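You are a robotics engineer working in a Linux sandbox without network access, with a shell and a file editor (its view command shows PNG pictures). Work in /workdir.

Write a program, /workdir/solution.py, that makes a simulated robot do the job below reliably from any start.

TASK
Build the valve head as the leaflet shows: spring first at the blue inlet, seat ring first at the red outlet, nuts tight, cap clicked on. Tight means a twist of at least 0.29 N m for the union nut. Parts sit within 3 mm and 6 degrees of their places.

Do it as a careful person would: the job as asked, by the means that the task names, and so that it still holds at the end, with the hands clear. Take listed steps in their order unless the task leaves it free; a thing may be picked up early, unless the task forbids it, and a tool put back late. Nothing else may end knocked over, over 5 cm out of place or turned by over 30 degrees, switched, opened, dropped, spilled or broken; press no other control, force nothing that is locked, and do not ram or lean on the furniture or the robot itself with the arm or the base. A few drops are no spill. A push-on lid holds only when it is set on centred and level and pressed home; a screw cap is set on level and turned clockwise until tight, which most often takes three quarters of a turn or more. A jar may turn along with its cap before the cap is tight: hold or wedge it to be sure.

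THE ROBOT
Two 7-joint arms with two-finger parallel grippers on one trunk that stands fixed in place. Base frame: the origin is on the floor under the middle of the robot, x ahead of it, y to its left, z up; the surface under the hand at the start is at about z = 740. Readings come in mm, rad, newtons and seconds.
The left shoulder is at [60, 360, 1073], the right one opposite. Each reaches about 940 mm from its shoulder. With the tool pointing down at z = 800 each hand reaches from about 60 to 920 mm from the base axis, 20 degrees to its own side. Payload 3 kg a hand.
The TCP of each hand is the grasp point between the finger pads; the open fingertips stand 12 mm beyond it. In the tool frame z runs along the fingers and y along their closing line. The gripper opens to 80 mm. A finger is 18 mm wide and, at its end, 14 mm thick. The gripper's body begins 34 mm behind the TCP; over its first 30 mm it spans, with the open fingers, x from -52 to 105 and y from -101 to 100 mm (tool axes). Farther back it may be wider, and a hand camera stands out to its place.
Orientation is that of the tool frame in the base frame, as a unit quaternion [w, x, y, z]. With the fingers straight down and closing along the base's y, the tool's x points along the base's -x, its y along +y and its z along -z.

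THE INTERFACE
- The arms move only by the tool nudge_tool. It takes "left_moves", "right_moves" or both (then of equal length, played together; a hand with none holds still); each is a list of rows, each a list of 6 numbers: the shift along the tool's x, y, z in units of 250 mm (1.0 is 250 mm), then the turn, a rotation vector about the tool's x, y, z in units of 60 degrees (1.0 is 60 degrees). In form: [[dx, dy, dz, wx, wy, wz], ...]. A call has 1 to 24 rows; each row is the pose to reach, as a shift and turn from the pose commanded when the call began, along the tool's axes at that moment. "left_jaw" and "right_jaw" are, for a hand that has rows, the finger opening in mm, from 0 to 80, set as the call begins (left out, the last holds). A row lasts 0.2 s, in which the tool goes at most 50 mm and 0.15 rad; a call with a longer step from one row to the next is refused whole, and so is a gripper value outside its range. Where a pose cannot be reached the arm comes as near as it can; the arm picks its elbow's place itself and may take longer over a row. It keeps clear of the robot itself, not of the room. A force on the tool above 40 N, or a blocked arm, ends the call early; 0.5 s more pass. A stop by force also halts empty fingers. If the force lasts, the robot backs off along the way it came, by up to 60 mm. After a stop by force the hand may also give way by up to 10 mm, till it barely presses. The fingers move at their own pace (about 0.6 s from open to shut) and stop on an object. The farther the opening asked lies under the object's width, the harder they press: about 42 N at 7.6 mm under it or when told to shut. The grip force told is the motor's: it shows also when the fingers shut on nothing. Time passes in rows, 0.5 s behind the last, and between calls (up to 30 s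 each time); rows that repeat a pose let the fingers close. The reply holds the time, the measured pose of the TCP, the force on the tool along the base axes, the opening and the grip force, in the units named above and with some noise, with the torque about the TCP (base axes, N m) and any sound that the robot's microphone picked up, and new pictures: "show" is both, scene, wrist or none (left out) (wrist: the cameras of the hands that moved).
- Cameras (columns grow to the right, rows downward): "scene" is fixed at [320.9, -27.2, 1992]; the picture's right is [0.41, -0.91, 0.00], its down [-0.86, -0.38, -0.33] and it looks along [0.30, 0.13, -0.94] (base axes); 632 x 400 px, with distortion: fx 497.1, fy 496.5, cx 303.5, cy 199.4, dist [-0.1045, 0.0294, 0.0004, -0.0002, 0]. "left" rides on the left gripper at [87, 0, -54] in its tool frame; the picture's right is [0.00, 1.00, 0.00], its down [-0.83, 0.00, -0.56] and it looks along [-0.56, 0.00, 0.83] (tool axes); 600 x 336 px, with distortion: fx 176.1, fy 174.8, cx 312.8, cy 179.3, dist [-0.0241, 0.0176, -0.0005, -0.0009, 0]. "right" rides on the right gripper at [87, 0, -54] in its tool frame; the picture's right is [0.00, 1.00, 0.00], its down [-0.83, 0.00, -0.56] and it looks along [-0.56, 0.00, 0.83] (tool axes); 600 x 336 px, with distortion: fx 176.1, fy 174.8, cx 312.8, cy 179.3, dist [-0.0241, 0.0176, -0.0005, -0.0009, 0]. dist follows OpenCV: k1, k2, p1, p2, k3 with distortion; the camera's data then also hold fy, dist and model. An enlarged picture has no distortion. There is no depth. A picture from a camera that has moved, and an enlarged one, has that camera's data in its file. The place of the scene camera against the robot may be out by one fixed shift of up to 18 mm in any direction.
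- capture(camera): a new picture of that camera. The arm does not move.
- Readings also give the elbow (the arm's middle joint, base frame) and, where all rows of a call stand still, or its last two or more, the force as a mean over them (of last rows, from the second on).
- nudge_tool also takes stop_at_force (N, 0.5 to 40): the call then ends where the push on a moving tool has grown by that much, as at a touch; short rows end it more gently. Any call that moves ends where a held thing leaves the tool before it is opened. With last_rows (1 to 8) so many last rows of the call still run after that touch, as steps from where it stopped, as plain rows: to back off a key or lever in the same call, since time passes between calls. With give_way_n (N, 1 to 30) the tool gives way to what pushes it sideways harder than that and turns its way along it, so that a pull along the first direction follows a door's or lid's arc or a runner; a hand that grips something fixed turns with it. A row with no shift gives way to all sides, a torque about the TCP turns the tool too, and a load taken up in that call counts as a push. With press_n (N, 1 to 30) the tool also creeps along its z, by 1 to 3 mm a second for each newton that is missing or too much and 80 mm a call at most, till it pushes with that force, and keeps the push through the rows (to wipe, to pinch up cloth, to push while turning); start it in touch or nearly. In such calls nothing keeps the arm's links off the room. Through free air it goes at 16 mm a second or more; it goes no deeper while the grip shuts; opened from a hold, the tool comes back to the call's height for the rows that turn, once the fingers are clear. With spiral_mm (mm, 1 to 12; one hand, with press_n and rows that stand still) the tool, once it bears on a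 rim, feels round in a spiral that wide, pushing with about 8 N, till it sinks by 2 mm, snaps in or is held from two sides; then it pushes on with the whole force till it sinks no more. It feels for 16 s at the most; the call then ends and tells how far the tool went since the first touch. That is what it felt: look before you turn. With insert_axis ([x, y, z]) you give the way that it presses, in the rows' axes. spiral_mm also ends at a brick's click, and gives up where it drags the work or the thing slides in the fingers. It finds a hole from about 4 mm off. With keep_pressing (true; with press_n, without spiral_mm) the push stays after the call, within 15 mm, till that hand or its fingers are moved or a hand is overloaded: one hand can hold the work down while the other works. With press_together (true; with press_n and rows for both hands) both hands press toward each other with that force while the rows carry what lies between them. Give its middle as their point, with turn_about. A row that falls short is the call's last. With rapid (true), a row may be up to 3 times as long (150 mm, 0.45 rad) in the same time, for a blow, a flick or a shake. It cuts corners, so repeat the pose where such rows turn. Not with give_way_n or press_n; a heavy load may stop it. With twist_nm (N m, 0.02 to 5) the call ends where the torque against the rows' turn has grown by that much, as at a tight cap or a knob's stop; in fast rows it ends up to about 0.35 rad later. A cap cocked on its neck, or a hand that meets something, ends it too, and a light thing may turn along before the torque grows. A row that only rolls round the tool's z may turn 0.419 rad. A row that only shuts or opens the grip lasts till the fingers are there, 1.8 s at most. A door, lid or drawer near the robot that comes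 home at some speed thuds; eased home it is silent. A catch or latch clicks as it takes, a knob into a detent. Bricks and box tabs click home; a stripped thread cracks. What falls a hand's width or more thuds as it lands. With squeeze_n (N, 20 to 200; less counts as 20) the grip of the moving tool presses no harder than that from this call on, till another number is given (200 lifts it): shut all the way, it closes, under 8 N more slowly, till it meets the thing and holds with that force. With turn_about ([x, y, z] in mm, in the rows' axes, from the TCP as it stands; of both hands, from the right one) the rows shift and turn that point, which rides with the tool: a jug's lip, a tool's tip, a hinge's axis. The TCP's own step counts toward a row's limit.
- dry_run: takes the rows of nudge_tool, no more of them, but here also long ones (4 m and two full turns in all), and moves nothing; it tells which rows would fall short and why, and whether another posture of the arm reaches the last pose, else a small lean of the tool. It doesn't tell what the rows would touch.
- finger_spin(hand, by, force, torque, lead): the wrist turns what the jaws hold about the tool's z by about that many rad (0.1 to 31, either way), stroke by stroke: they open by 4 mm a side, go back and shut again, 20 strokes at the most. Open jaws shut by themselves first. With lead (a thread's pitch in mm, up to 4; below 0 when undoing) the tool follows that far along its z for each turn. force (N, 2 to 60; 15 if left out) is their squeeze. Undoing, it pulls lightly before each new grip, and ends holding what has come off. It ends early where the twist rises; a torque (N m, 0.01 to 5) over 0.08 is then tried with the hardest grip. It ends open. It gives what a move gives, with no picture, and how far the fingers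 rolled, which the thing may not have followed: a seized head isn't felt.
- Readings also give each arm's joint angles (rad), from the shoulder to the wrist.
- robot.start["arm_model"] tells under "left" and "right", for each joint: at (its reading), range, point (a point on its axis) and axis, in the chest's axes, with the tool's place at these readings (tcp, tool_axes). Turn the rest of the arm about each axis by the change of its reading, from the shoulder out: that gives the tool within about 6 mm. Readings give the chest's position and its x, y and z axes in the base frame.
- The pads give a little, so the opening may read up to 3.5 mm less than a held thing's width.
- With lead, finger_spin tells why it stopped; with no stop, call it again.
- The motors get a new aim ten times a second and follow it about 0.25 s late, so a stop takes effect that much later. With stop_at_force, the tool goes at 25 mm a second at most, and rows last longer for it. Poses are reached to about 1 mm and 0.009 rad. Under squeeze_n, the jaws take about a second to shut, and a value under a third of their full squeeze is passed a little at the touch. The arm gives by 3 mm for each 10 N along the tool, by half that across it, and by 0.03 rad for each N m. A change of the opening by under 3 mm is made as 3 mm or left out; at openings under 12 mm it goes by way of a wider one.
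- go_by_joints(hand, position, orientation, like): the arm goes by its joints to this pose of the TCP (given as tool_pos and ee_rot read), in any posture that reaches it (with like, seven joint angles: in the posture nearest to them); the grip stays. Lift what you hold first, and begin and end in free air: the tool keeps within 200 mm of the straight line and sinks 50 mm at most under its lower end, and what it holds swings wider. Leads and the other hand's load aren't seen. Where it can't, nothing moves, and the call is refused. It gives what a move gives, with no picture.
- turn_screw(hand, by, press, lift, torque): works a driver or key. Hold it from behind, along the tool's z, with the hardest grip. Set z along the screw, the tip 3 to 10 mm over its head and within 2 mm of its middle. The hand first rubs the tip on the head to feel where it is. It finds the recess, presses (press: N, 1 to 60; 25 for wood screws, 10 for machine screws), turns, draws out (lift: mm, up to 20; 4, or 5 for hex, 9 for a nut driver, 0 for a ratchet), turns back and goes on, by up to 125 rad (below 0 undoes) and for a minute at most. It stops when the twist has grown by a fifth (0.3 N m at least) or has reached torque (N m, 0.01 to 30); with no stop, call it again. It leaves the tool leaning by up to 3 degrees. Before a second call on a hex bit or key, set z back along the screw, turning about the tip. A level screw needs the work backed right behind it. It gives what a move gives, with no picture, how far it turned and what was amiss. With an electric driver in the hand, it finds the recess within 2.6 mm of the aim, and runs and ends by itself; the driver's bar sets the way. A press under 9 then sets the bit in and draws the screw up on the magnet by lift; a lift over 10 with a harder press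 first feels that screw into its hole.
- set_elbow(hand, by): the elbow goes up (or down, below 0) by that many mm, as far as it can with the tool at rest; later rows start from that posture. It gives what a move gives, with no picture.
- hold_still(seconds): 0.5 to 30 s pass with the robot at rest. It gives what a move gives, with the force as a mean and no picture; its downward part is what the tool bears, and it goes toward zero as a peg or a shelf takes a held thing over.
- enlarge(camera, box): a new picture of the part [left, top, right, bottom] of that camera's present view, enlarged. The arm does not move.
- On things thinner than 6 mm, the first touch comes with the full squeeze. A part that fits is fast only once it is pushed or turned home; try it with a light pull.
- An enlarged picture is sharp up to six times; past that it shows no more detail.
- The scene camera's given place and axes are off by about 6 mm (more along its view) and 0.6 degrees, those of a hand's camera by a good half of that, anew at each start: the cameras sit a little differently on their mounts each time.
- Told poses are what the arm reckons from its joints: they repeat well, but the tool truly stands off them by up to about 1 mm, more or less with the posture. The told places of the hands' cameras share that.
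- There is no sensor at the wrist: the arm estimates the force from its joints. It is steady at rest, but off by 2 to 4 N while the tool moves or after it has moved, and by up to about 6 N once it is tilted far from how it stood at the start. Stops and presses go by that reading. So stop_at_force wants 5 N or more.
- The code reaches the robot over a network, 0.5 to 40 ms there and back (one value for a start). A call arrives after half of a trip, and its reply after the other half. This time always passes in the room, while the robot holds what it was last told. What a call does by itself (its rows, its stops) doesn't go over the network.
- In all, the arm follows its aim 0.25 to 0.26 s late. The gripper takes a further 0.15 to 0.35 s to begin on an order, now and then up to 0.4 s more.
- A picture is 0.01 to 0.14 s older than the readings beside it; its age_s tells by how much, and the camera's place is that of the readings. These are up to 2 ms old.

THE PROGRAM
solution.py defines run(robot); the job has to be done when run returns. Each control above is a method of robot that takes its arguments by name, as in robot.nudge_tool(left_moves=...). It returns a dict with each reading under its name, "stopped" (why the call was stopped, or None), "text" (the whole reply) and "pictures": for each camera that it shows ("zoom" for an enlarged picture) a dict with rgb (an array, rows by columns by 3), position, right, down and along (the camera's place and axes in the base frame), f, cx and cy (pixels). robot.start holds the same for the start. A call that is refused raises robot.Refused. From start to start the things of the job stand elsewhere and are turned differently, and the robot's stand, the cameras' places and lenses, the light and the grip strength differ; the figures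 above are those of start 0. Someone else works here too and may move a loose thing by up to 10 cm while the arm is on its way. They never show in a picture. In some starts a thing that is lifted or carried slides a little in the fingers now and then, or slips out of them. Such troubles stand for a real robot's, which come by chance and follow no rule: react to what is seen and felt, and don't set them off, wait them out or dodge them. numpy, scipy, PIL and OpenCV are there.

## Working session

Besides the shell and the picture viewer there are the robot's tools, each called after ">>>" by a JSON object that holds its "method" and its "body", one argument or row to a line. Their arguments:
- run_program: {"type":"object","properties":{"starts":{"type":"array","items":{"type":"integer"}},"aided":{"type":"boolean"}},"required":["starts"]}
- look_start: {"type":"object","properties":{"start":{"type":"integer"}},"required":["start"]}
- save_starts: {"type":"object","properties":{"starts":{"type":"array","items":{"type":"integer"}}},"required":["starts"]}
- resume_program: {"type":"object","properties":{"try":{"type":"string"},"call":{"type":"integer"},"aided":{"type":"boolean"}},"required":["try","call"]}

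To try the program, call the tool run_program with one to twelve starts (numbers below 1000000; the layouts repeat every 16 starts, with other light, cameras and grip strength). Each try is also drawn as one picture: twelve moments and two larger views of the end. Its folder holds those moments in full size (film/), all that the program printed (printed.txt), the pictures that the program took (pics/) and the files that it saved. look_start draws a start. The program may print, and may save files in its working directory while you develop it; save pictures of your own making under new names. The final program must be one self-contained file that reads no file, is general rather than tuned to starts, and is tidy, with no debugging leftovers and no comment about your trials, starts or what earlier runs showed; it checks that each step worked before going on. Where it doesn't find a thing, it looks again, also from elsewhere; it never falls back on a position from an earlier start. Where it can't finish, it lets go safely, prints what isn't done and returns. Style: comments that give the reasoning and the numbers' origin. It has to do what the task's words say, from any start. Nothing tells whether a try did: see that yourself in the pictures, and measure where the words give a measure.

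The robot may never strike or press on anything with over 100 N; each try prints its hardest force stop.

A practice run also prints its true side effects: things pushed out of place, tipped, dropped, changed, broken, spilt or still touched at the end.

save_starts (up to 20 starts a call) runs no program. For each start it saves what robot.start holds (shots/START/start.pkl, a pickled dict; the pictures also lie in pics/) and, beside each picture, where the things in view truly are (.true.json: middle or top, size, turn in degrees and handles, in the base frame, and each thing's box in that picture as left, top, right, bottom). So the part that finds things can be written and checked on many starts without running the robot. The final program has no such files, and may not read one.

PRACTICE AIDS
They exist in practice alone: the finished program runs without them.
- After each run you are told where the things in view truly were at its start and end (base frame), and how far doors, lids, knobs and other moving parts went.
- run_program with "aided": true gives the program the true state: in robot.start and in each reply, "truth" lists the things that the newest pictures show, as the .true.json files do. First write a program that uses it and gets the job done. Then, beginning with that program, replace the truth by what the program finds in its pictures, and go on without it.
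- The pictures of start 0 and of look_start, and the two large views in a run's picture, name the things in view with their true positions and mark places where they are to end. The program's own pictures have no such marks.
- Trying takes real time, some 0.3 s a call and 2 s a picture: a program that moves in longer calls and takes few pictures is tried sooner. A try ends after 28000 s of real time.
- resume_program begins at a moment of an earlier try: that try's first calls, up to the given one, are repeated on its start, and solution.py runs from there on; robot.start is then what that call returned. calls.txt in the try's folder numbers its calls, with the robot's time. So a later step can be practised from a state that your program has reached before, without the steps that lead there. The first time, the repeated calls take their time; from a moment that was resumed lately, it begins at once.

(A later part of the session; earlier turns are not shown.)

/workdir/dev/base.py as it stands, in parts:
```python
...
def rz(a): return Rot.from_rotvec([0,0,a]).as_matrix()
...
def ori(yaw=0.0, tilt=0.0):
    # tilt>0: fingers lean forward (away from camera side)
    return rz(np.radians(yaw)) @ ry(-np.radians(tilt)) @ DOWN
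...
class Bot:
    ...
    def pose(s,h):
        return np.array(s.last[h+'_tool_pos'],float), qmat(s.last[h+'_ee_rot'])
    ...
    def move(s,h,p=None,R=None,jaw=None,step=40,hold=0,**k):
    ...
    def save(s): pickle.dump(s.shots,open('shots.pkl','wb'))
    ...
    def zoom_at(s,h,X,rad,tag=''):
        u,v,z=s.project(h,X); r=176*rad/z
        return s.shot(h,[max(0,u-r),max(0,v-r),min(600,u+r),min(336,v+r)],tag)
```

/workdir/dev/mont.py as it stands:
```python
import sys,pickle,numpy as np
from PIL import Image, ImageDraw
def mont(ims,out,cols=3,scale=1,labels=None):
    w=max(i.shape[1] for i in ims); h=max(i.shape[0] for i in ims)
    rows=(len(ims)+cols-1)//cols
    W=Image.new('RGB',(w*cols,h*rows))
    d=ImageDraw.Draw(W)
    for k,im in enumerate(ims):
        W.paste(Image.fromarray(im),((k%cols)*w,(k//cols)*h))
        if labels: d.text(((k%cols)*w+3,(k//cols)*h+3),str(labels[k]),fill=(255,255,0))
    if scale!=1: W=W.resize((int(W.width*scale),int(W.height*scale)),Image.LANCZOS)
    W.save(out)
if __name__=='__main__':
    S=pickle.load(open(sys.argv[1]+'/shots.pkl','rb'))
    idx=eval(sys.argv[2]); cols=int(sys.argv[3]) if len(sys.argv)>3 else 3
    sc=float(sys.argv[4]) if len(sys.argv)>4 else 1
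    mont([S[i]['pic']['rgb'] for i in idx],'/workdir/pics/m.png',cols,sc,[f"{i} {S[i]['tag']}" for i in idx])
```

>>> {"method": "run_program", "body": {
  "starts": [0]
}}

```text
start 0: the program ran to its end; ended at 63 s after 58 calls; force stops 0; side effects: none; picture: runs/005_start0/film.png
truly, at the start (base frame, mm): valve head body middle [628.0, -9.0, 773.0], turned 76.0 degrees; valve spring middle [554.0, 158.0, 750.0], turned 79.0 degrees; valve ball middle [714.0, 74.0, 751.0], turned -16.0 degrees; seat ring middle [615.0, 116.0, 746.0], turned -62.0 degrees; red gasket middle [837.0, 112.0, 756.0], turned -90.0 degrees; seat ring middle [616.0, 207.0, 746.0], turned 94.0 degrees; valve ball middle [680.0, 159.0, 751.0], turned 5.0 degrees; valve spring middle [739.0, 308.0, 750.0], turned -90.0 degrees; red gasket middle [832.0, 15.0, 755.0], turned -99.0 degrees; barbed hose tail middle [759.0, 147.0, 762.0], turned -56.0 degrees; filling nozzle middle [820.0, 202.0, 767.0], turned 100.0 degrees; union nut middle [561.0, 318.0, 749.0], turned 1.0 degrees; union nut middle [838.0, 287.0, 749.0], turned 31.0 degrees; nozzle cap middle [786.0, 433.0, 750.0], turned -148.0 degrees; coil nut middle [667.0, -207.0, 746.0], turned -90.0 degrees; coil nut middle [742.0, -207.0, 746.0], turned -90.0 degrees
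truly, at the end (base frame, mm): valve head body middle [628.0, -9.0, 773.0], turned 76.0 degrees; valve spring middle [554.0, 158.0, 750.0], turned 79.0 degrees; valve ball middle [714.0, 74.0, 751.0], turned -16.0 degrees; seat ring middle [615.0, 116.0, 746.0], turned -62.0 degrees; red gasket middle [837.0, 112.0, 756.0], turned -90.0 degrees; seat ring middle [616.0, 207.0, 746.0], turned 94.0 degrees; valve ball middle [680.0, 159.0, 751.0], turned 5.0 degrees; valve spring middle [739.0, 308.0, 750.0], turned -90.0 degrees; red gasket middle [832.0, 15.0, 755.0], turned -99.0 degrees; barbed hose tail middle [759.0, 147.0, 762.0], turned -56.0 degrees; filling nozzle middle [820.0, 202.0, 767.0], turned 100.0 degrees; union nut middle [561.0, 318.0, 749.0], turned 1.0 degrees; union nut middle [838.0, 287.0, 749.0], turned 31.0 degrees; nozzle cap middle [786.0, 433.0, 750.0], turned -148.0 degrees; coil nut middle [667.0, -207.0, 746.0], turned -90.0 degrees; coil nut middle [742.0, -207.0, 746.0], turned -90.0 degrees
hold 36.1 [496.9, 200.9, 900.1] [-0.001, 0.0, 1.0, 0.0] [-2.2, -0.9, 1.0] [0.187, 0.052, 0.161, 2.512, -0.016, 0.579, 0.361]
move left t=37.4 real 0.2 err [ 0.1 -0.4  0.4] ang [-0.05 -0.29 -0.22] gap 80.0 gf 0.0 F [-0.9, -0.3, -1.0] stop None
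move left t=38.9 real 0.4 err [0.2 0.  0. ] ang [ 0.11 -0.   -0.02] gap 80.0 gf 0.1 F [-0.9, -0.5, -0.9] stop None
shot 0 gap80 real 0.5 {'f': 508.4, 'cx': 299.3, 'cy': -70.6} (332, 600, 3)
move left t=40.9 real 0.3 err [ 0.1 -0.1 -0.5] ang [0. 0. 0.] gap 50.0 gf 0.0 F [-1.6, 0.1, -1.0] stop None
shot 1 gap50 real 0.4 {'f': 676.1, 'cx': 299.3, 'cy': -148.7} (332, 600, 3)
move left t=42.6 real 0.3 err [0. 0. 0.] ang [0. 0. 0.] gap 30.0 gf 0.1 F [-1.6, 0.1, -1.0] stop None
shot 2 gap30 real 0.5 {'f': 816.8, 'cx': 299.3, 'cy': -213.8} (332, 600, 3)
move left t=44.5 real 0.3 err [0. 0. 0.] ang [0. 0. 0.] gap 10.1 gf 0.1 F [-1.6, 0.2, -1.0] stop None
shot 3 gap10 real 0.3 {'f': 816.8, 'cx': 299.3, 'cy': -213.8} (332, 600, 3)
move left t=46.5 real 0.3 err [0. 0. 0.] ang [0. 0. 0.] gap 0.0 gf 32.8 F [-1.6, 0.1, -0.9] stop None
shot 4 gap0 real 0.3 {'f': 816.8, 'cx': 299.7, 'cy': -213.8} (332, 600, 3)
shot 5 none real 0.3 {'f': 819.4, 'cx': 663.7, 'cy': -215.0} (332, 600, 3)
move left t=48.8 real 0.3 err [0. 0. 0.] ang [0. 0. 0.] gap 80.0 gf 0.0 F [-1.6, 0.1, -1.1] stop None
shot 6 L real 0.5 {'f': 819.4, 'cx': 663.7, 'cy': -215.0} (332, 600, 3)
shot 7 R real 0.3 {'f': 816.8, 'cx': -84.8, 'cy': -214.3} (332, 600, 3)
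move left t=50.6 real 0.3 err [ 1.1 -0.2  0. ] ang [0.34 0.11 0.23] gap 80.0 gf 0.0 F [-2.0, -0.4, -1.8] stop None
move right t=54.5 real 0.6 err [-0.7  0.   0.1] ang [ 0.1   0.15 -0.11] gap 80.0 gf 0.1 F [0.5, 1.8, 0.2] stop None
shot 8 hand real 0.6 {'f': 176.1, 'cx': 312.8, 'cy': 179.3} (336, 600, 3)
shot 9 hand real 0.3 {'f': 221.4, 'cx': 303.2, 'cy': 177.6} (332, 600, 3)
move left t=57.5 real 0.5 err [ 0.7  0.1 -0.4] ang [-0.08 -0.08 -0.16] gap 80.0 gf 0.0 F [-1.2, -1.0, -0.2] stop None
shot 10 hand real 0.4 {'f': 176.1, 'cx': 312.8, 'cy': 179.3} (336, 600, 3)
shot 11 hand real 0.3 {'f': 221.4, 'cx': 303.2, 'cy': 177.6} (332, 600, 3)
move left t=60.4 real 0.5 err [-0.1  0.   0.6] ang [-0.11  0.11  0.34] gap 80.0 gf 0.0 F [-0.9, -0.6, -0.7] stop None
move left t=63.3 real 0.6 err [0.  0.3 0. ] ang [-0.08 -0.08  0.  ] gap 80.0 gf 0.0 F [-1.7, -0.9, 0.0] stop None
shot 12 hand real 0.4 {'f': 176.1, 'cx': 312.8, 'cy': 179.3} (336, 600, 3)
shot 13 hand real 0.3 {'f': 221.4, 'cx': 303.2, 'cy': 177.6} (332, 600, 3)
```

```bash
cd /workdir; head -32 runs/005_start0/printed.txt | cut -c1-150; python3 dev/mont.py runs/005_start0 "[1,2,3,4,6,7,9,11,13]"
```

```text
move right t=3.1 real 0.5 err [ 0.8  0.3 -0.2] ang [0. 0. 0.] gap 80.0 gf 0.0 F [0.3, 0.7, -1.0] stop None
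move left t=4.7 real 0.3 err [-0.6  0.4 -0.8] ang [0.11 0.11 0.  ] gap 80.0 gf 0.1 F [-1.0, 0.3, 0.5] stop None
hold 5.8 [499.8, 200.7, 899.6] [-0.001, 0.0, 1.0, 0.0] [-1.0, 0.4, 0.5] [0.187, 0.061, 0.159, 2.505, -0.017, 0.579, 0.36]
hold 6.8 [499.7, 200.7, 899.6] [-0.001, 0.0, 1.0, 0.001] [-1.1, 0.4, 0.4] [0.187, 0.061, 0.159, 2.505, -0.017, 0.579, 0.36]
hold 7.8 [499.7, 200.7, 899.6] [-0.001, 0.0, 1.0, 0.001] [-1.1, 0.5, 0.4] [0.187, 0.061, 0.159, 2.505, -0.017, 0.579, 0.36]
hold 8.8 [499.7, 200.7, 899.6] [-0.001, 0.0, 1.0, 0.001] [-1.0, 0.4, 0.3] [0.187, 0.061, 0.159, 2.505, -0.017, 0.579, 0.36]
zero 9.5 [499.7, 200.7, 899.6] [-0.001, 0.0, 1.0, 0.001] [-1.0, 0.4, 0.4] [0.187, 0.061, 0.159, 2.505, -0.017, 0.579, 0.36]
zero 10.2 [499.7, 200.7, 899.6] [-0.001, 0.0, 1.0, 0.001] [-1.0, 0.4, 0.3] [0.187, 0.061, 0.159, 2.505, -0.017, 0.579, 0.36]
zero 10.9 [499.7, 200.7, 899.6] [-0.001, 0.0, 1.0, 0.001] [-1.0, 0.5, 0.4] [0.187, 0.061, 0.159, 2.505, -0.017, 0.579, 0.36]
zero 11.6 [499.7, 200.7, 899.6] [-0.001, 0.0, 1.0, 0.001] [-0.9, 0.3, 0.3] [0.187, 0.061, 0.159, 2.505, -0.017, 0.579, 0.36]
zero 12.3 [499.7, 200.7, 899.6] [-0.001, 0.0, 1.0, 0.001] [-1.0, 0.4, 0.4] [0.187, 0.061, 0.159, 2.505, -0.017, 0.579, 0.36]
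zero 13.1 [499.7, 200.7, 899.6] [-0.001, 0.0, 1.0, 0.001] [-1.0, 0.5, 0.4] [0.187, 0.061, 0.159, 2.505, -0.017, 0.579, 0.36]
zero6 14.8 [499.7, 200.7, 899.6] [-0.001, 0.0, 1.0, 0.001] [-0.9, 0.3, 0.4] [0.187, 0.061, 0.159, 2.505, -0.017, 0.579, 0.36]
zero6 16.5 [499.7, 200.7, 899.6] [-0.001, 0.0, 1.0, 0.001] [-0.9, 0.4, 0.4] [0.187, 0.061, 0.159, 2.505, -0.017, 0.579, 0.36]
zero6 18.2 [499.7, 200.7, 899.6] [-0.001, 0.0, 1.0, 0.001] [-1.0, 0.5, 0.5] [0.187, 0.061, 0.159, 2.505, -0.017, 0.579, 0.36]
zero6 19.9 [499.7, 200.7, 899.6] [-0.001, 0.0, 1.0, 0.001] [-1.1, 0.4, 0.4] [0.187, 0.061, 0.159, 2.505, -0.017, 0.579, 0.36]
x0.3 20.8 [499.7, 200.7, 899.6] [-0.001, 0.0, 1.0, 0.001] [-1.0, 0.4, 0.3] [0.187, 0.061, 0.159, 2.505, -0.017, 0.579, 0.36]
x0.3 21.7 [499.7, 200.7, 899.6] [-0.001, 0.0, 1.0, 0.001] [-1.0, 0.5, 0.5] [0.187, 0.061, 0.159, 2.505, -0.017, 0.579, 0.36]
x0.3 22.6 [499.1, 200.1, 899.9] [-0.001, 0.0, 1.0, 0.001] [-1.0, 0.1, 0.8] [0.188, 0.059, 0.161, 2.506, -0.017, 0.579, 0.361]
x0.3 23.6 [499.1, 200.1, 899.8] [-0.001, 0.0, 1.0, 0.001] [-1.0, 0.2, 0.8] [0.188, 0.059, 0.161, 2.506, -0.017, 0.579, 0.361]
x0.3 24.5 [499.1, 200.1, 899.8] [-0.001, 0.0, 1.0, 0.001] [-0.9, 0.2, 0.8] [0.188, 0.059, 0.161, 2.506, -0.017, 0.579, 0.361]
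x0.3 25.4 [499.1, 200.1, 899.8] [-0.001, 0.0, 1.0, 0.001] [-0.9, 0.1, 0.7] [0.188, 0.059, 0.161, 2.506, -0.017, 0.579, 0.361]
x0.3 26.3 [497.9, 199.8, 899.7] [-0.001, 0.0, 1.0, 0.001] [-0.8, 0.0, 0.2] [0.188, 0.058, 0.161, 2.508, -0.017, 0.578, 0.363]
x0.3 27.2 [497.9, 199.8, 899.7] [-0.001, 0.0, 1.0, 0.001] [-0.9, 0.1, 0.2] [0.188, 0.058, 0.161, 2.508, -0.017, 0.579, 0.363]
y20 27.9 [498.1, 220.2, 899.8] [-0.001, 0.001, 1.0, 0.0] [-1.8, -1.7, 0.3] [0.166, 0.04, 0.141, 2.531, -0.009, 0.572, 0.314]
hold 29.4 [498.2, 220.0, 899.9] [-0.001, 0.0, 1.0, 0.0] [-1.8, -1.7, 0.4] [0.166, 0.04, 0.141, 2.531, -0.01, 0.574, 0.318]
y20 30.1 [497.2, 200.8, 900.0] [-0.001, 0.0, 1.0, 0.001] [-1.9, -1.0, -1.0] [0.188, 0.054, 0.161, 2.512, -0.019, 0.579, 0.363]
hold 31.7 [497.4, 200.6, 900.1] [-0.001, 0.0, 1.0, 0.001] [-2.0, -0.9, -0.8] [0.187, 0.054, 0.161, 2.512, -0.016, 0.579, 0.361]
y20 32.4 [497.6, 220.2, 900.1] [-0.001, 0.001, 1.0, 0.0] [0.2, -2.8, -0.8] [0.166, 0.038, 0.141, 2.532, -0.009, 0.572, 0.312]
hold 33.9 [497.6, 220.1, 900.3] [-0.001, 0.0, 1.0, 0.0] [0.4, -2.9, -0.8] [0.166, 0.038, 0.141, 2.531, -0.01, 0.574, 0.316]
y20 34.6 [496.8, 200.8, 900.0] [-0.001, 0.0, 1.0, 0.001] [-2.2, -0.8, 0.7] [0.188, 0.054, 0.161, 2.512, -0.017, 0.579, 0.363]
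hold 36.1 [496.9, 200.9, 900.1] [-0.001, 0.0, 1.0, 0.0] [-2.2, -0.9, 1.0] [0.187, 0.052, 0.161, 2.512, -0.016, 0.579, 0.361]
```

View /workdir/pics/m.png

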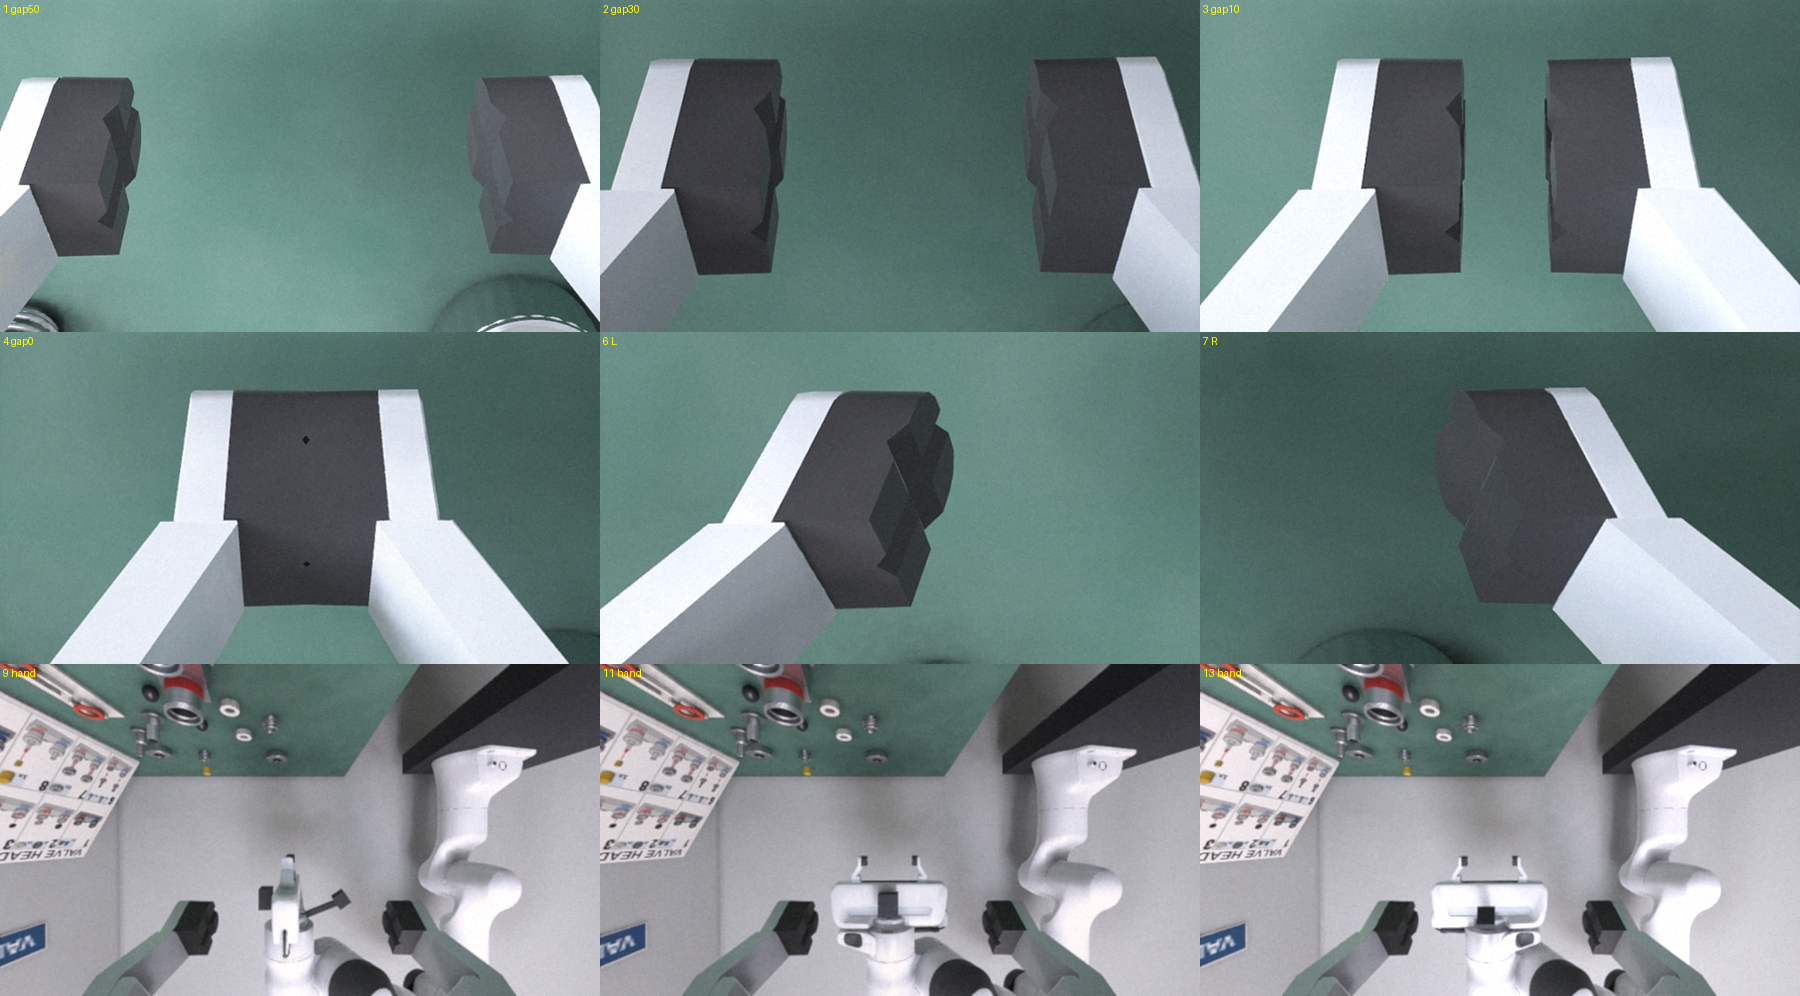

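```bash
cd /workdir/dev; cat > e3.py <<'EOF'
def run(robot):
    b=Bot(robot)
    T=robot.start['truth']
    def th(n,i=0): return np.array([t['centre'] for t in T if t['name']==n][i])
    b.move('right',[450,-400,1050])
    h='left'
    bt=[t for t in T if t['name']=='valve head body'][0]
    body=th('valve head body'); a=np.radians(bt['yaw'])
    ax=np.array([np.cos(a),np.sin(a),0])
    def view(X,yaw,elev,dist,rad,tag,tilt=0):
        R=ori(yaw,tilt)
        d=rz(np.radians(yaw))@np.array([np.cos(np.radians(elev)),0,-np.sin(np.radians(elev))])
        cam=X-d*dist
        p=cam-R@np.array([87,0,-54.])
        p0,_=b.pose(h)
        b.move(h,[p0[0],p0[1],max(p0[2],870)])
        b.move(h,[p[0],p[1],max(p[2],870)],R)
        b.move(h,p,R,hold=2)
        b.zoom_at(h,X,rad,tag)
    X=body+48*ax+[0,0,33]
    for yaw,elev,dist in [(0,55,120),(60,55,120),(60,80,120),(0,80,120),(-60,55,120),(-120,55,120),(-180,55,120),(-180,80,120),(-90,80,120),(0,70,200),(0,45,120)]:
        view(X,yaw,elev,dist,28,'port')
    X=body-48*ax+[0,0,33]
    for yaw,elev,dist in [(0,55,120),(-90,80,120)]:
        view(X,yaw,elev,dist,28,'port2')
    for yaw in (-90,0,70):
        view(body,yaw,50,200,70,'body')
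    for nm,i in [('valve spring',0),('seat ring',0),('valve ball',1),('barbed hose tail',0),('union nut',0),('filling nozzle',0),('nozzle cap',0),('red gasket',0)]:
        X=th(nm,i)
        view(X,0,50,170,30,nm)
        view(X,-90,45,180,30,nm)
        view(X,-170,75,150,30,nm)
    b.save()
EOF
cat base.py e3.py > ../solution.py; python3 - <<'EOF'
import json
for s in (0,2,7,9):
  for c in ('scene','left','right'):
    for t in json.load(open(f'/workdir/shots/{s}/pics/000_{c}.true.json'))['things']:
        if 'leaf' in t['name'] or 'rack' in t['name']: print(s,t)
EOF
```

```text
(no output)
```

>>> {"method": "run_program", "body": {
  "starts": [2],
  "aided": true
}}

```text
start 2: the program ran to its end; ended at 195 s after 161 calls; force stops 0; side effects: none; picture: runs/006_start2/film.png
truly, at the start (base frame, mm): valve head body middle [574.0, 56.0, 773.0], turned -116.0 degrees; valve spring middle [434.0, 72.0, 750.0], turned 17.0 degrees; valve ball middle [601.0, 333.0, 751.0], turned 6.0 degrees; seat ring middle [611.0, 210.0, 746.0], turned -80.0 degrees; red gasket middle [735.0, 116.0, 756.0], turned -76.0 degrees; seat ring middle [670.0, 285.0, 746.0], turned -76.0 degrees; valve ball middle [766.0, 287.0, 751.0], turned -7.0 degrees; valve spring middle [508.0, 204.0, 750.0], turned -90.0 degrees; red gasket middle [736.0, 23.0, 756.0], turned -98.0 degrees; barbed hose tail middle [707.0, 208.0, 762.0], turned -104.0 degrees; filling nozzle middle [803.0, 399.0, 767.0], turned -13.0 degrees; union nut middle [450.0, 289.0, 749.0], turned 91.0 degrees; union nut middle [548.0, 428.0, 749.0], turned -156.0 degrees; nozzle cap middle [725.0, 355.0, 750.0], turned -86.0 degrees; coil nut middle [567.0, -207.0, 746.0],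 turned -90.0 degrees; coil nut middle [642.0, -207.0, 746.0], turned -90.0 degrees
truly, at the end (base frame, mm): valve head body middle [574.0, 56.0, 773.0], turned -116.0 degrees; valve spring middle [526.0, 102.0, 750.0], turned 24.0 degrees; valve ball middle [601.0, 333.0, 751.0], turned 6.0 degrees; seat ring middle [611.0, 210.0, 746.0], turned -80.0 degrees; red gasket middle [735.0, 116.0, 756.0], turned -76.0 degrees; seat ring middle [670.0, 285.0, 746.0], turned -76.0 degrees; valve ball middle [766.0, 287.0, 751.0], turned -7.0 degrees; valve spring middle [508.0, 204.0, 750.0], turned -90.0 degrees; red gasket middle [736.0, 23.0, 756.0], turned -98.0 degrees; barbed hose tail middle [707.0, 208.0, 762.0], turned -104.0 degrees; filling nozzle middle [803.0, 399.0, 767.0], turned -13.0 degrees; union nut middle [450.0, 289.0, 749.0], turned 91.0 degrees; union nut middle [548.0, 428.0, 749.0], turned -156.0 degrees; nozzle cap middle [725.0, 355.0, 750.0], turned -86.0 degrees; valve head leaflet middle [938.0, 130.0, 873.0], turned -90.0 degrees; coil nut middle [717.0, -207.0, 746.0], turned -90.0 degrees
ft t=167.1 real 0.8 err [ 0.57  0.2  -0.3 ] ang [-0.23 -0.34  0.11] gap 80.0 gf 0.1 F [-0.9, 0.0, 0.4] stop None
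move left t=168.4 real 0.2 err [-0.23 -0.4   0.37] ang [ 0.    0.   -0.11] gap 80.0 gf 0.0 F [-0.1, -0.6, -0.2] stop None
shot 34 nozzle cap real 0.4 {'f': 929.7, 'cx': 297.5, 'cy': 69.9} (332, 600, 3)
move left t=169.3 real 0.2 err [ 0.2  0.7 -0.2] ang [-0.   -0.11  0.  ] gap 80.0 gf 0.1 F [0.6, -0.4, -1.7] stop None
move left t=172.2 real 0.7 err [-0.3  -0.58  0.1 ] ang [ 0.32  0.16 -0.32] gap 80.0 gf 0.1 F [-0.1, -0.7, -0.2] stop None
move left t=173.6 real 0.3 err [ 0.6  -0.38  0.12] ang [ 0.08 -0.24  0.4 ] gap 80.0 gf 0.0 F [1.1, -0.7, -0.2] stop None
shot 35 nozzle cap real 0.4 {'f': 968.4, 'cx': 306.5, 'cy': -19.6} (332, 600, 3)
move left t=174.5 real 0.2 err [-0.4  0.4 -0.7] ang [-0.08  0.08  0.08] gap 80.0 gf 0.0 F [-0.3, 0.0, -0.2] stop None
move left t=177.2 real 0.5 err [ 0.15 -0.03  1.5 ] ang [ 0.    0.   -0.36] gap 80.0 gf 0.1 F [0.0, 1.7, -1.4] stop None
move left t=178.3 real 0.2 err [ 0.55  0.07 -0.89] ang [-0.11 -0.01  0.44] gap 80.0 gf 0.1 F [0.9, 0.8, -0.1] stop None
shot 36 nozzle cap real 0.6 {'f': 771.2, 'cx': 298.9, 'cy': 430.4} (332, 600, 3)
move left t=179.0 real 0.2 err [-0.7  0.   0. ] ang [ 0.   -0.   -0.11] gap 80.0 gf 0.0 F [0.4, -0.1, -0.5] stop None
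move left t=183.9 real 0.8 err [-0.23  0.2   0.  ] ang [-0.11  0.23  0.23] gap 80.0 gf 0.1 F [0.8, 0.8, -0.1] stop None
move left t=185.1 real 0.2 err [-0.03 -0.8  -0.23] ang [ 0.11 -0.11 -0.46] gap 80.0 gf 0.0 F [0.8, 0.7, -1.1] stop None
shot 37 red gasket real 0.5 {'f': 926.2, 'cx': 295.1, 'cy': 69.6} (332, 600, 3)
move left t=185.8 real 0.2 err [-0.5  0.7 -0.2] ang [ 0.11 -0.    0.  ] gap 80.0 gf 0.1 F [0.2, 0.2, -1.0] stop None
move left t=188.7 real 0.5 err [ 0.6  -0.38  0.8 ] ang [ 0.08 -0.24 -0.16] gap 80.0 gf 0.1 F [-0.5, -0.9, -0.2] stop None
move left t=190.0 real 0.5 err [ 0.2   0.22 -0.18] ang [-0.16  0.16  0.32] gap 80.0 gf 0.1 F [0.0, -1.0, 0.2] stop None
shot 38 red gasket real 0.3 {'f': 966.5, 'cx': 300.9, 'cy': -20.8} (332, 600, 3)
move left t=190.9 real 0.2 err [-0.7  0.5 -0.6] ang [0. 0. 0.] gap 80.0 gf 0.1 F [0.1, 0.3, 0.1] stop None
move left t=193.6 real 0.5 err [ 0.55 -0.13  0.  ] ang [-0.08 -0.35 -0.36] gap 80.0 gf 0.0 F [1.5, 0.3, -0.5] stop None
move left t=194.8 real 0.2 err [-0.85 -0.53  0.51] ang [0.09 0.24 0.21] gap 80.0 gf 0.0 F [-0.1, -0.1, 0.7] stop None
shot 39 red gasket real 0.4 {'f': 770.0, 'cx': 299.4, 'cy': 441.8} (332, 600, 3)
```

```bash
cd /workdir; python3 dev/mont.py runs/006_start2 "[0,2,10,13,14,15,16,17,18,25,26,27,31,32,33]"; python3 - <<'EOF'
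import pickle
S=pickle.load(open('/workdir/runs/006_start2/shots.pkl','rb'))
for s in S:
    for t in s['truth'] or []:
        if 'leaf' in t['name']: print(t); raise SystemExit
for s in S:
    for t in s['state'].get('truth',[]):
        if 'leaf' in t['name']: print(t); raise SystemExit
EOF
grep -n "stop [^N]" runs/006_start2/printed.txt
```

```text
{'name': 'valve head leaflet', 'centre': [938.0, 130.0, 873.0], 'size': [420.0, 193.0, 265.0], 'yaw': -90.0, 'tilt': 0, 'foot_top_z': [740.0, 1005.0]}
```

View /workdir/pics/m.png

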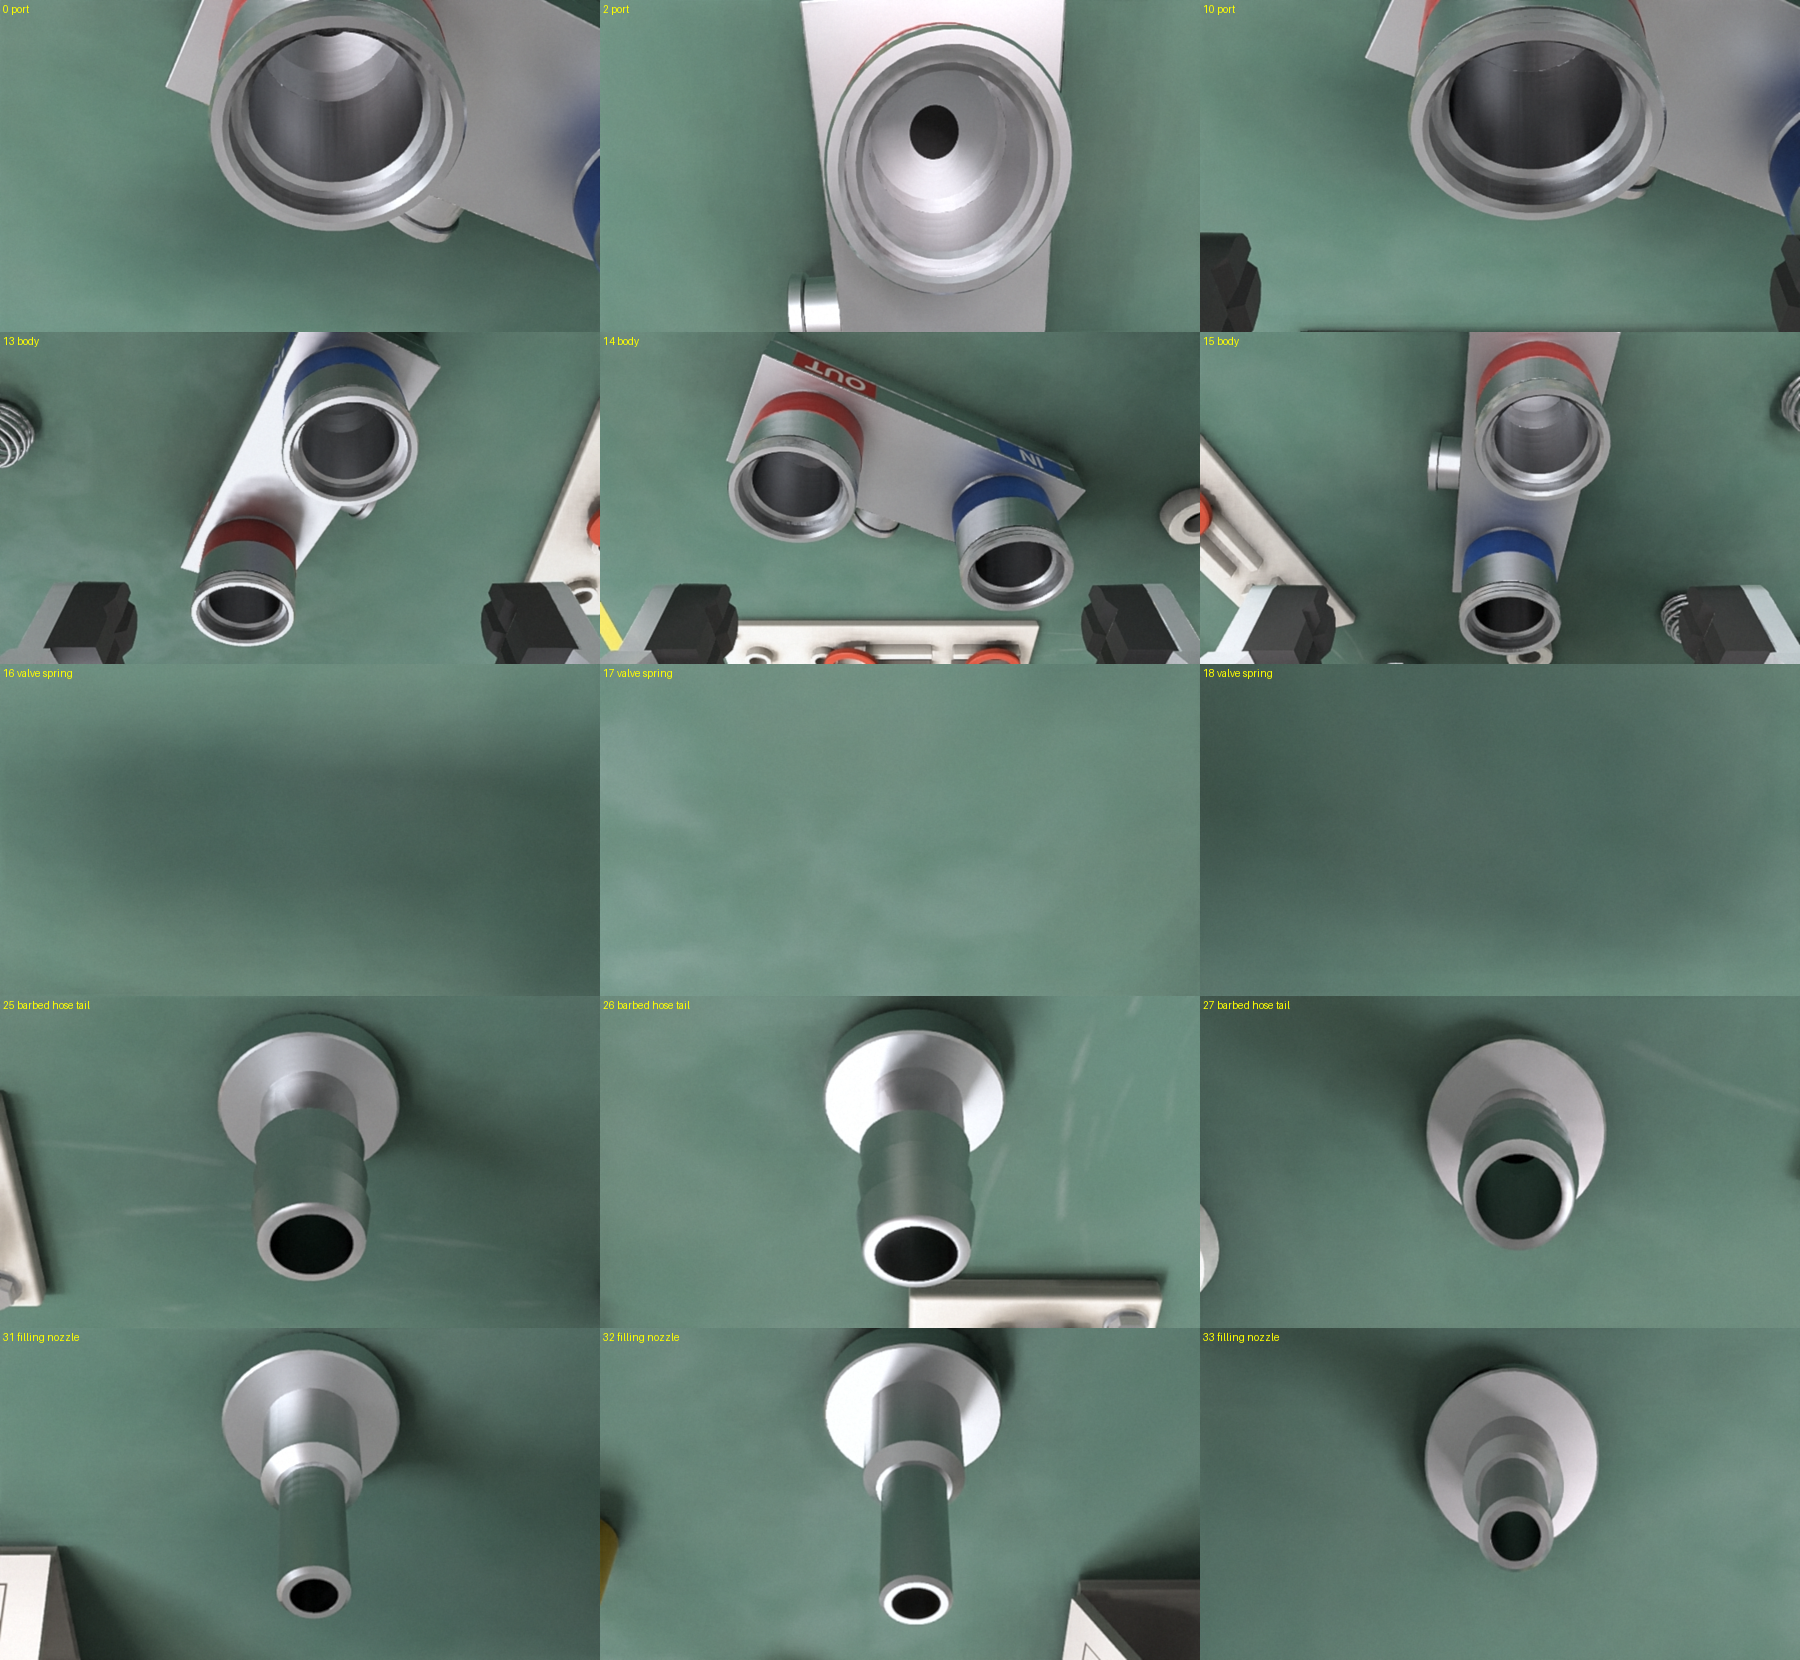

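```bash
cd /workdir/dev; cat > geo.py <<'EOF'
import numpy as np, pickle, cv2
from scipy.spatial.transform import Rotation as Rot
from scipy.optimize import least_squares, minimize
from scipy.ndimage import map_coordinates
class V:
    def __init__(s,pic,cal=np.zeros(6),sig=1.0):
        s.pic=pic; s.rgb=pic['rgb']
        A=np.array([pic['right'],pic['down'],pic['along']]).T
        U,_,Vt=np.linalg.svd(A); s.A0=U@Vt; s.c0=np.array(pic['position'],float)
        s.f=pic['f']; s.cx=pic['cx']; s.cy=pic['cy']; s.set(cal)
        im=cv2.GaussianBlur(np.sqrt(s.rgb.astype(np.float32)/255+0.02),(0,0),sig)
        s.gx=cv2.Sobel(im,cv2.CV_32F,1,0)/8; s.gy=cv2.Sobel(im,cv2.CV_32F,0,1)/8
    def set(s,cal):
        s.A=s.A0@Rot.from_rotvec(np.radians(cal[3:])).as_matrix(); s.c=s.c0+s.A0@cal[:3]
    def proj(s,X):
        q=(X-s.c)@s.A
        return np.stack([s.cx+s.f*q[...,0]/q[...,2],s.cy+s.f*q[...,1]/q[...,2]],-1)
    def samp(s,im,uv):
        sh=uv.shape[:-1]; u=uv.reshape(-1,2).astype(np.float32)
        n=len(u); m=(-n)%1000; u=np.r_[u,np.zeros((m,2),np.float32)].reshape(-1,1000,2)
        return cv2.remap(im,u[...,0].copy(),u[...,1].copy(),cv2.INTER_LINEAR).reshape(-1,im.shape[2])[:n].reshape(*sh,-1)
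    def edge(s,X,T):
        uv=s.proj(X); t=s.proj(X+0.01*T)-uv; t/=np.linalg.norm(t,axis=-1,keepdims=True)
        g=s.samp(s.gx,uv)*t[...,1:2]-s.samp(s.gy,uv)*t[...,0:1]
        return np.linalg.norm(g,axis=-1)
ang=np.linspace(0,2*np.pi,90,endpoint=False)
U=np.c_[np.cos(ang),np.sin(ang),0*ang]; TT=np.c_[-np.sin(ang),np.cos(ang),0*ang]
def circ(p,r,z): return p+U*r+[0,0,z]
def draw(v,p,circles,sc=2):
    im=cv2.resize(v.rgb,None,fx=sc,fy=sc,interpolation=cv2.INTER_CUBIC)
    for r,z in circles:
        for u in v.proj(circ(p,r,z)): cv2.circle(im,tuple(np.round((u+0.5)*sc-0.5).astype(int).tolist()),1,(255,0,255),-1)
    return im
EOF
cat > g1.py <<'EOF'
from geo import *
from mont import mont
S=pickle.load(open('../runs/006_start2/shots.pkl','rb'))
vs=[V(s['pic']) for s in S[:11]]
a=np.radians(-116); P0=np.array([574+48*np.cos(a),56+48*np.sin(a),806])
# rectify on plane z=806
ims=[]
for v in vs:
    g=np.mgrid[-30:30:0.15,-30:30:0.15]
    X=np.stack([P0[0]-g[0],P0[1]-g[1],0*g[0]+806],-1)
    im=v.samp(v.rgb,v.proj(X)); ims.append(im)
mont(ims,'../pics/m.png',4,1,list(range(11)))
EOF
python3 g1.py
```

```text
(no output)
```

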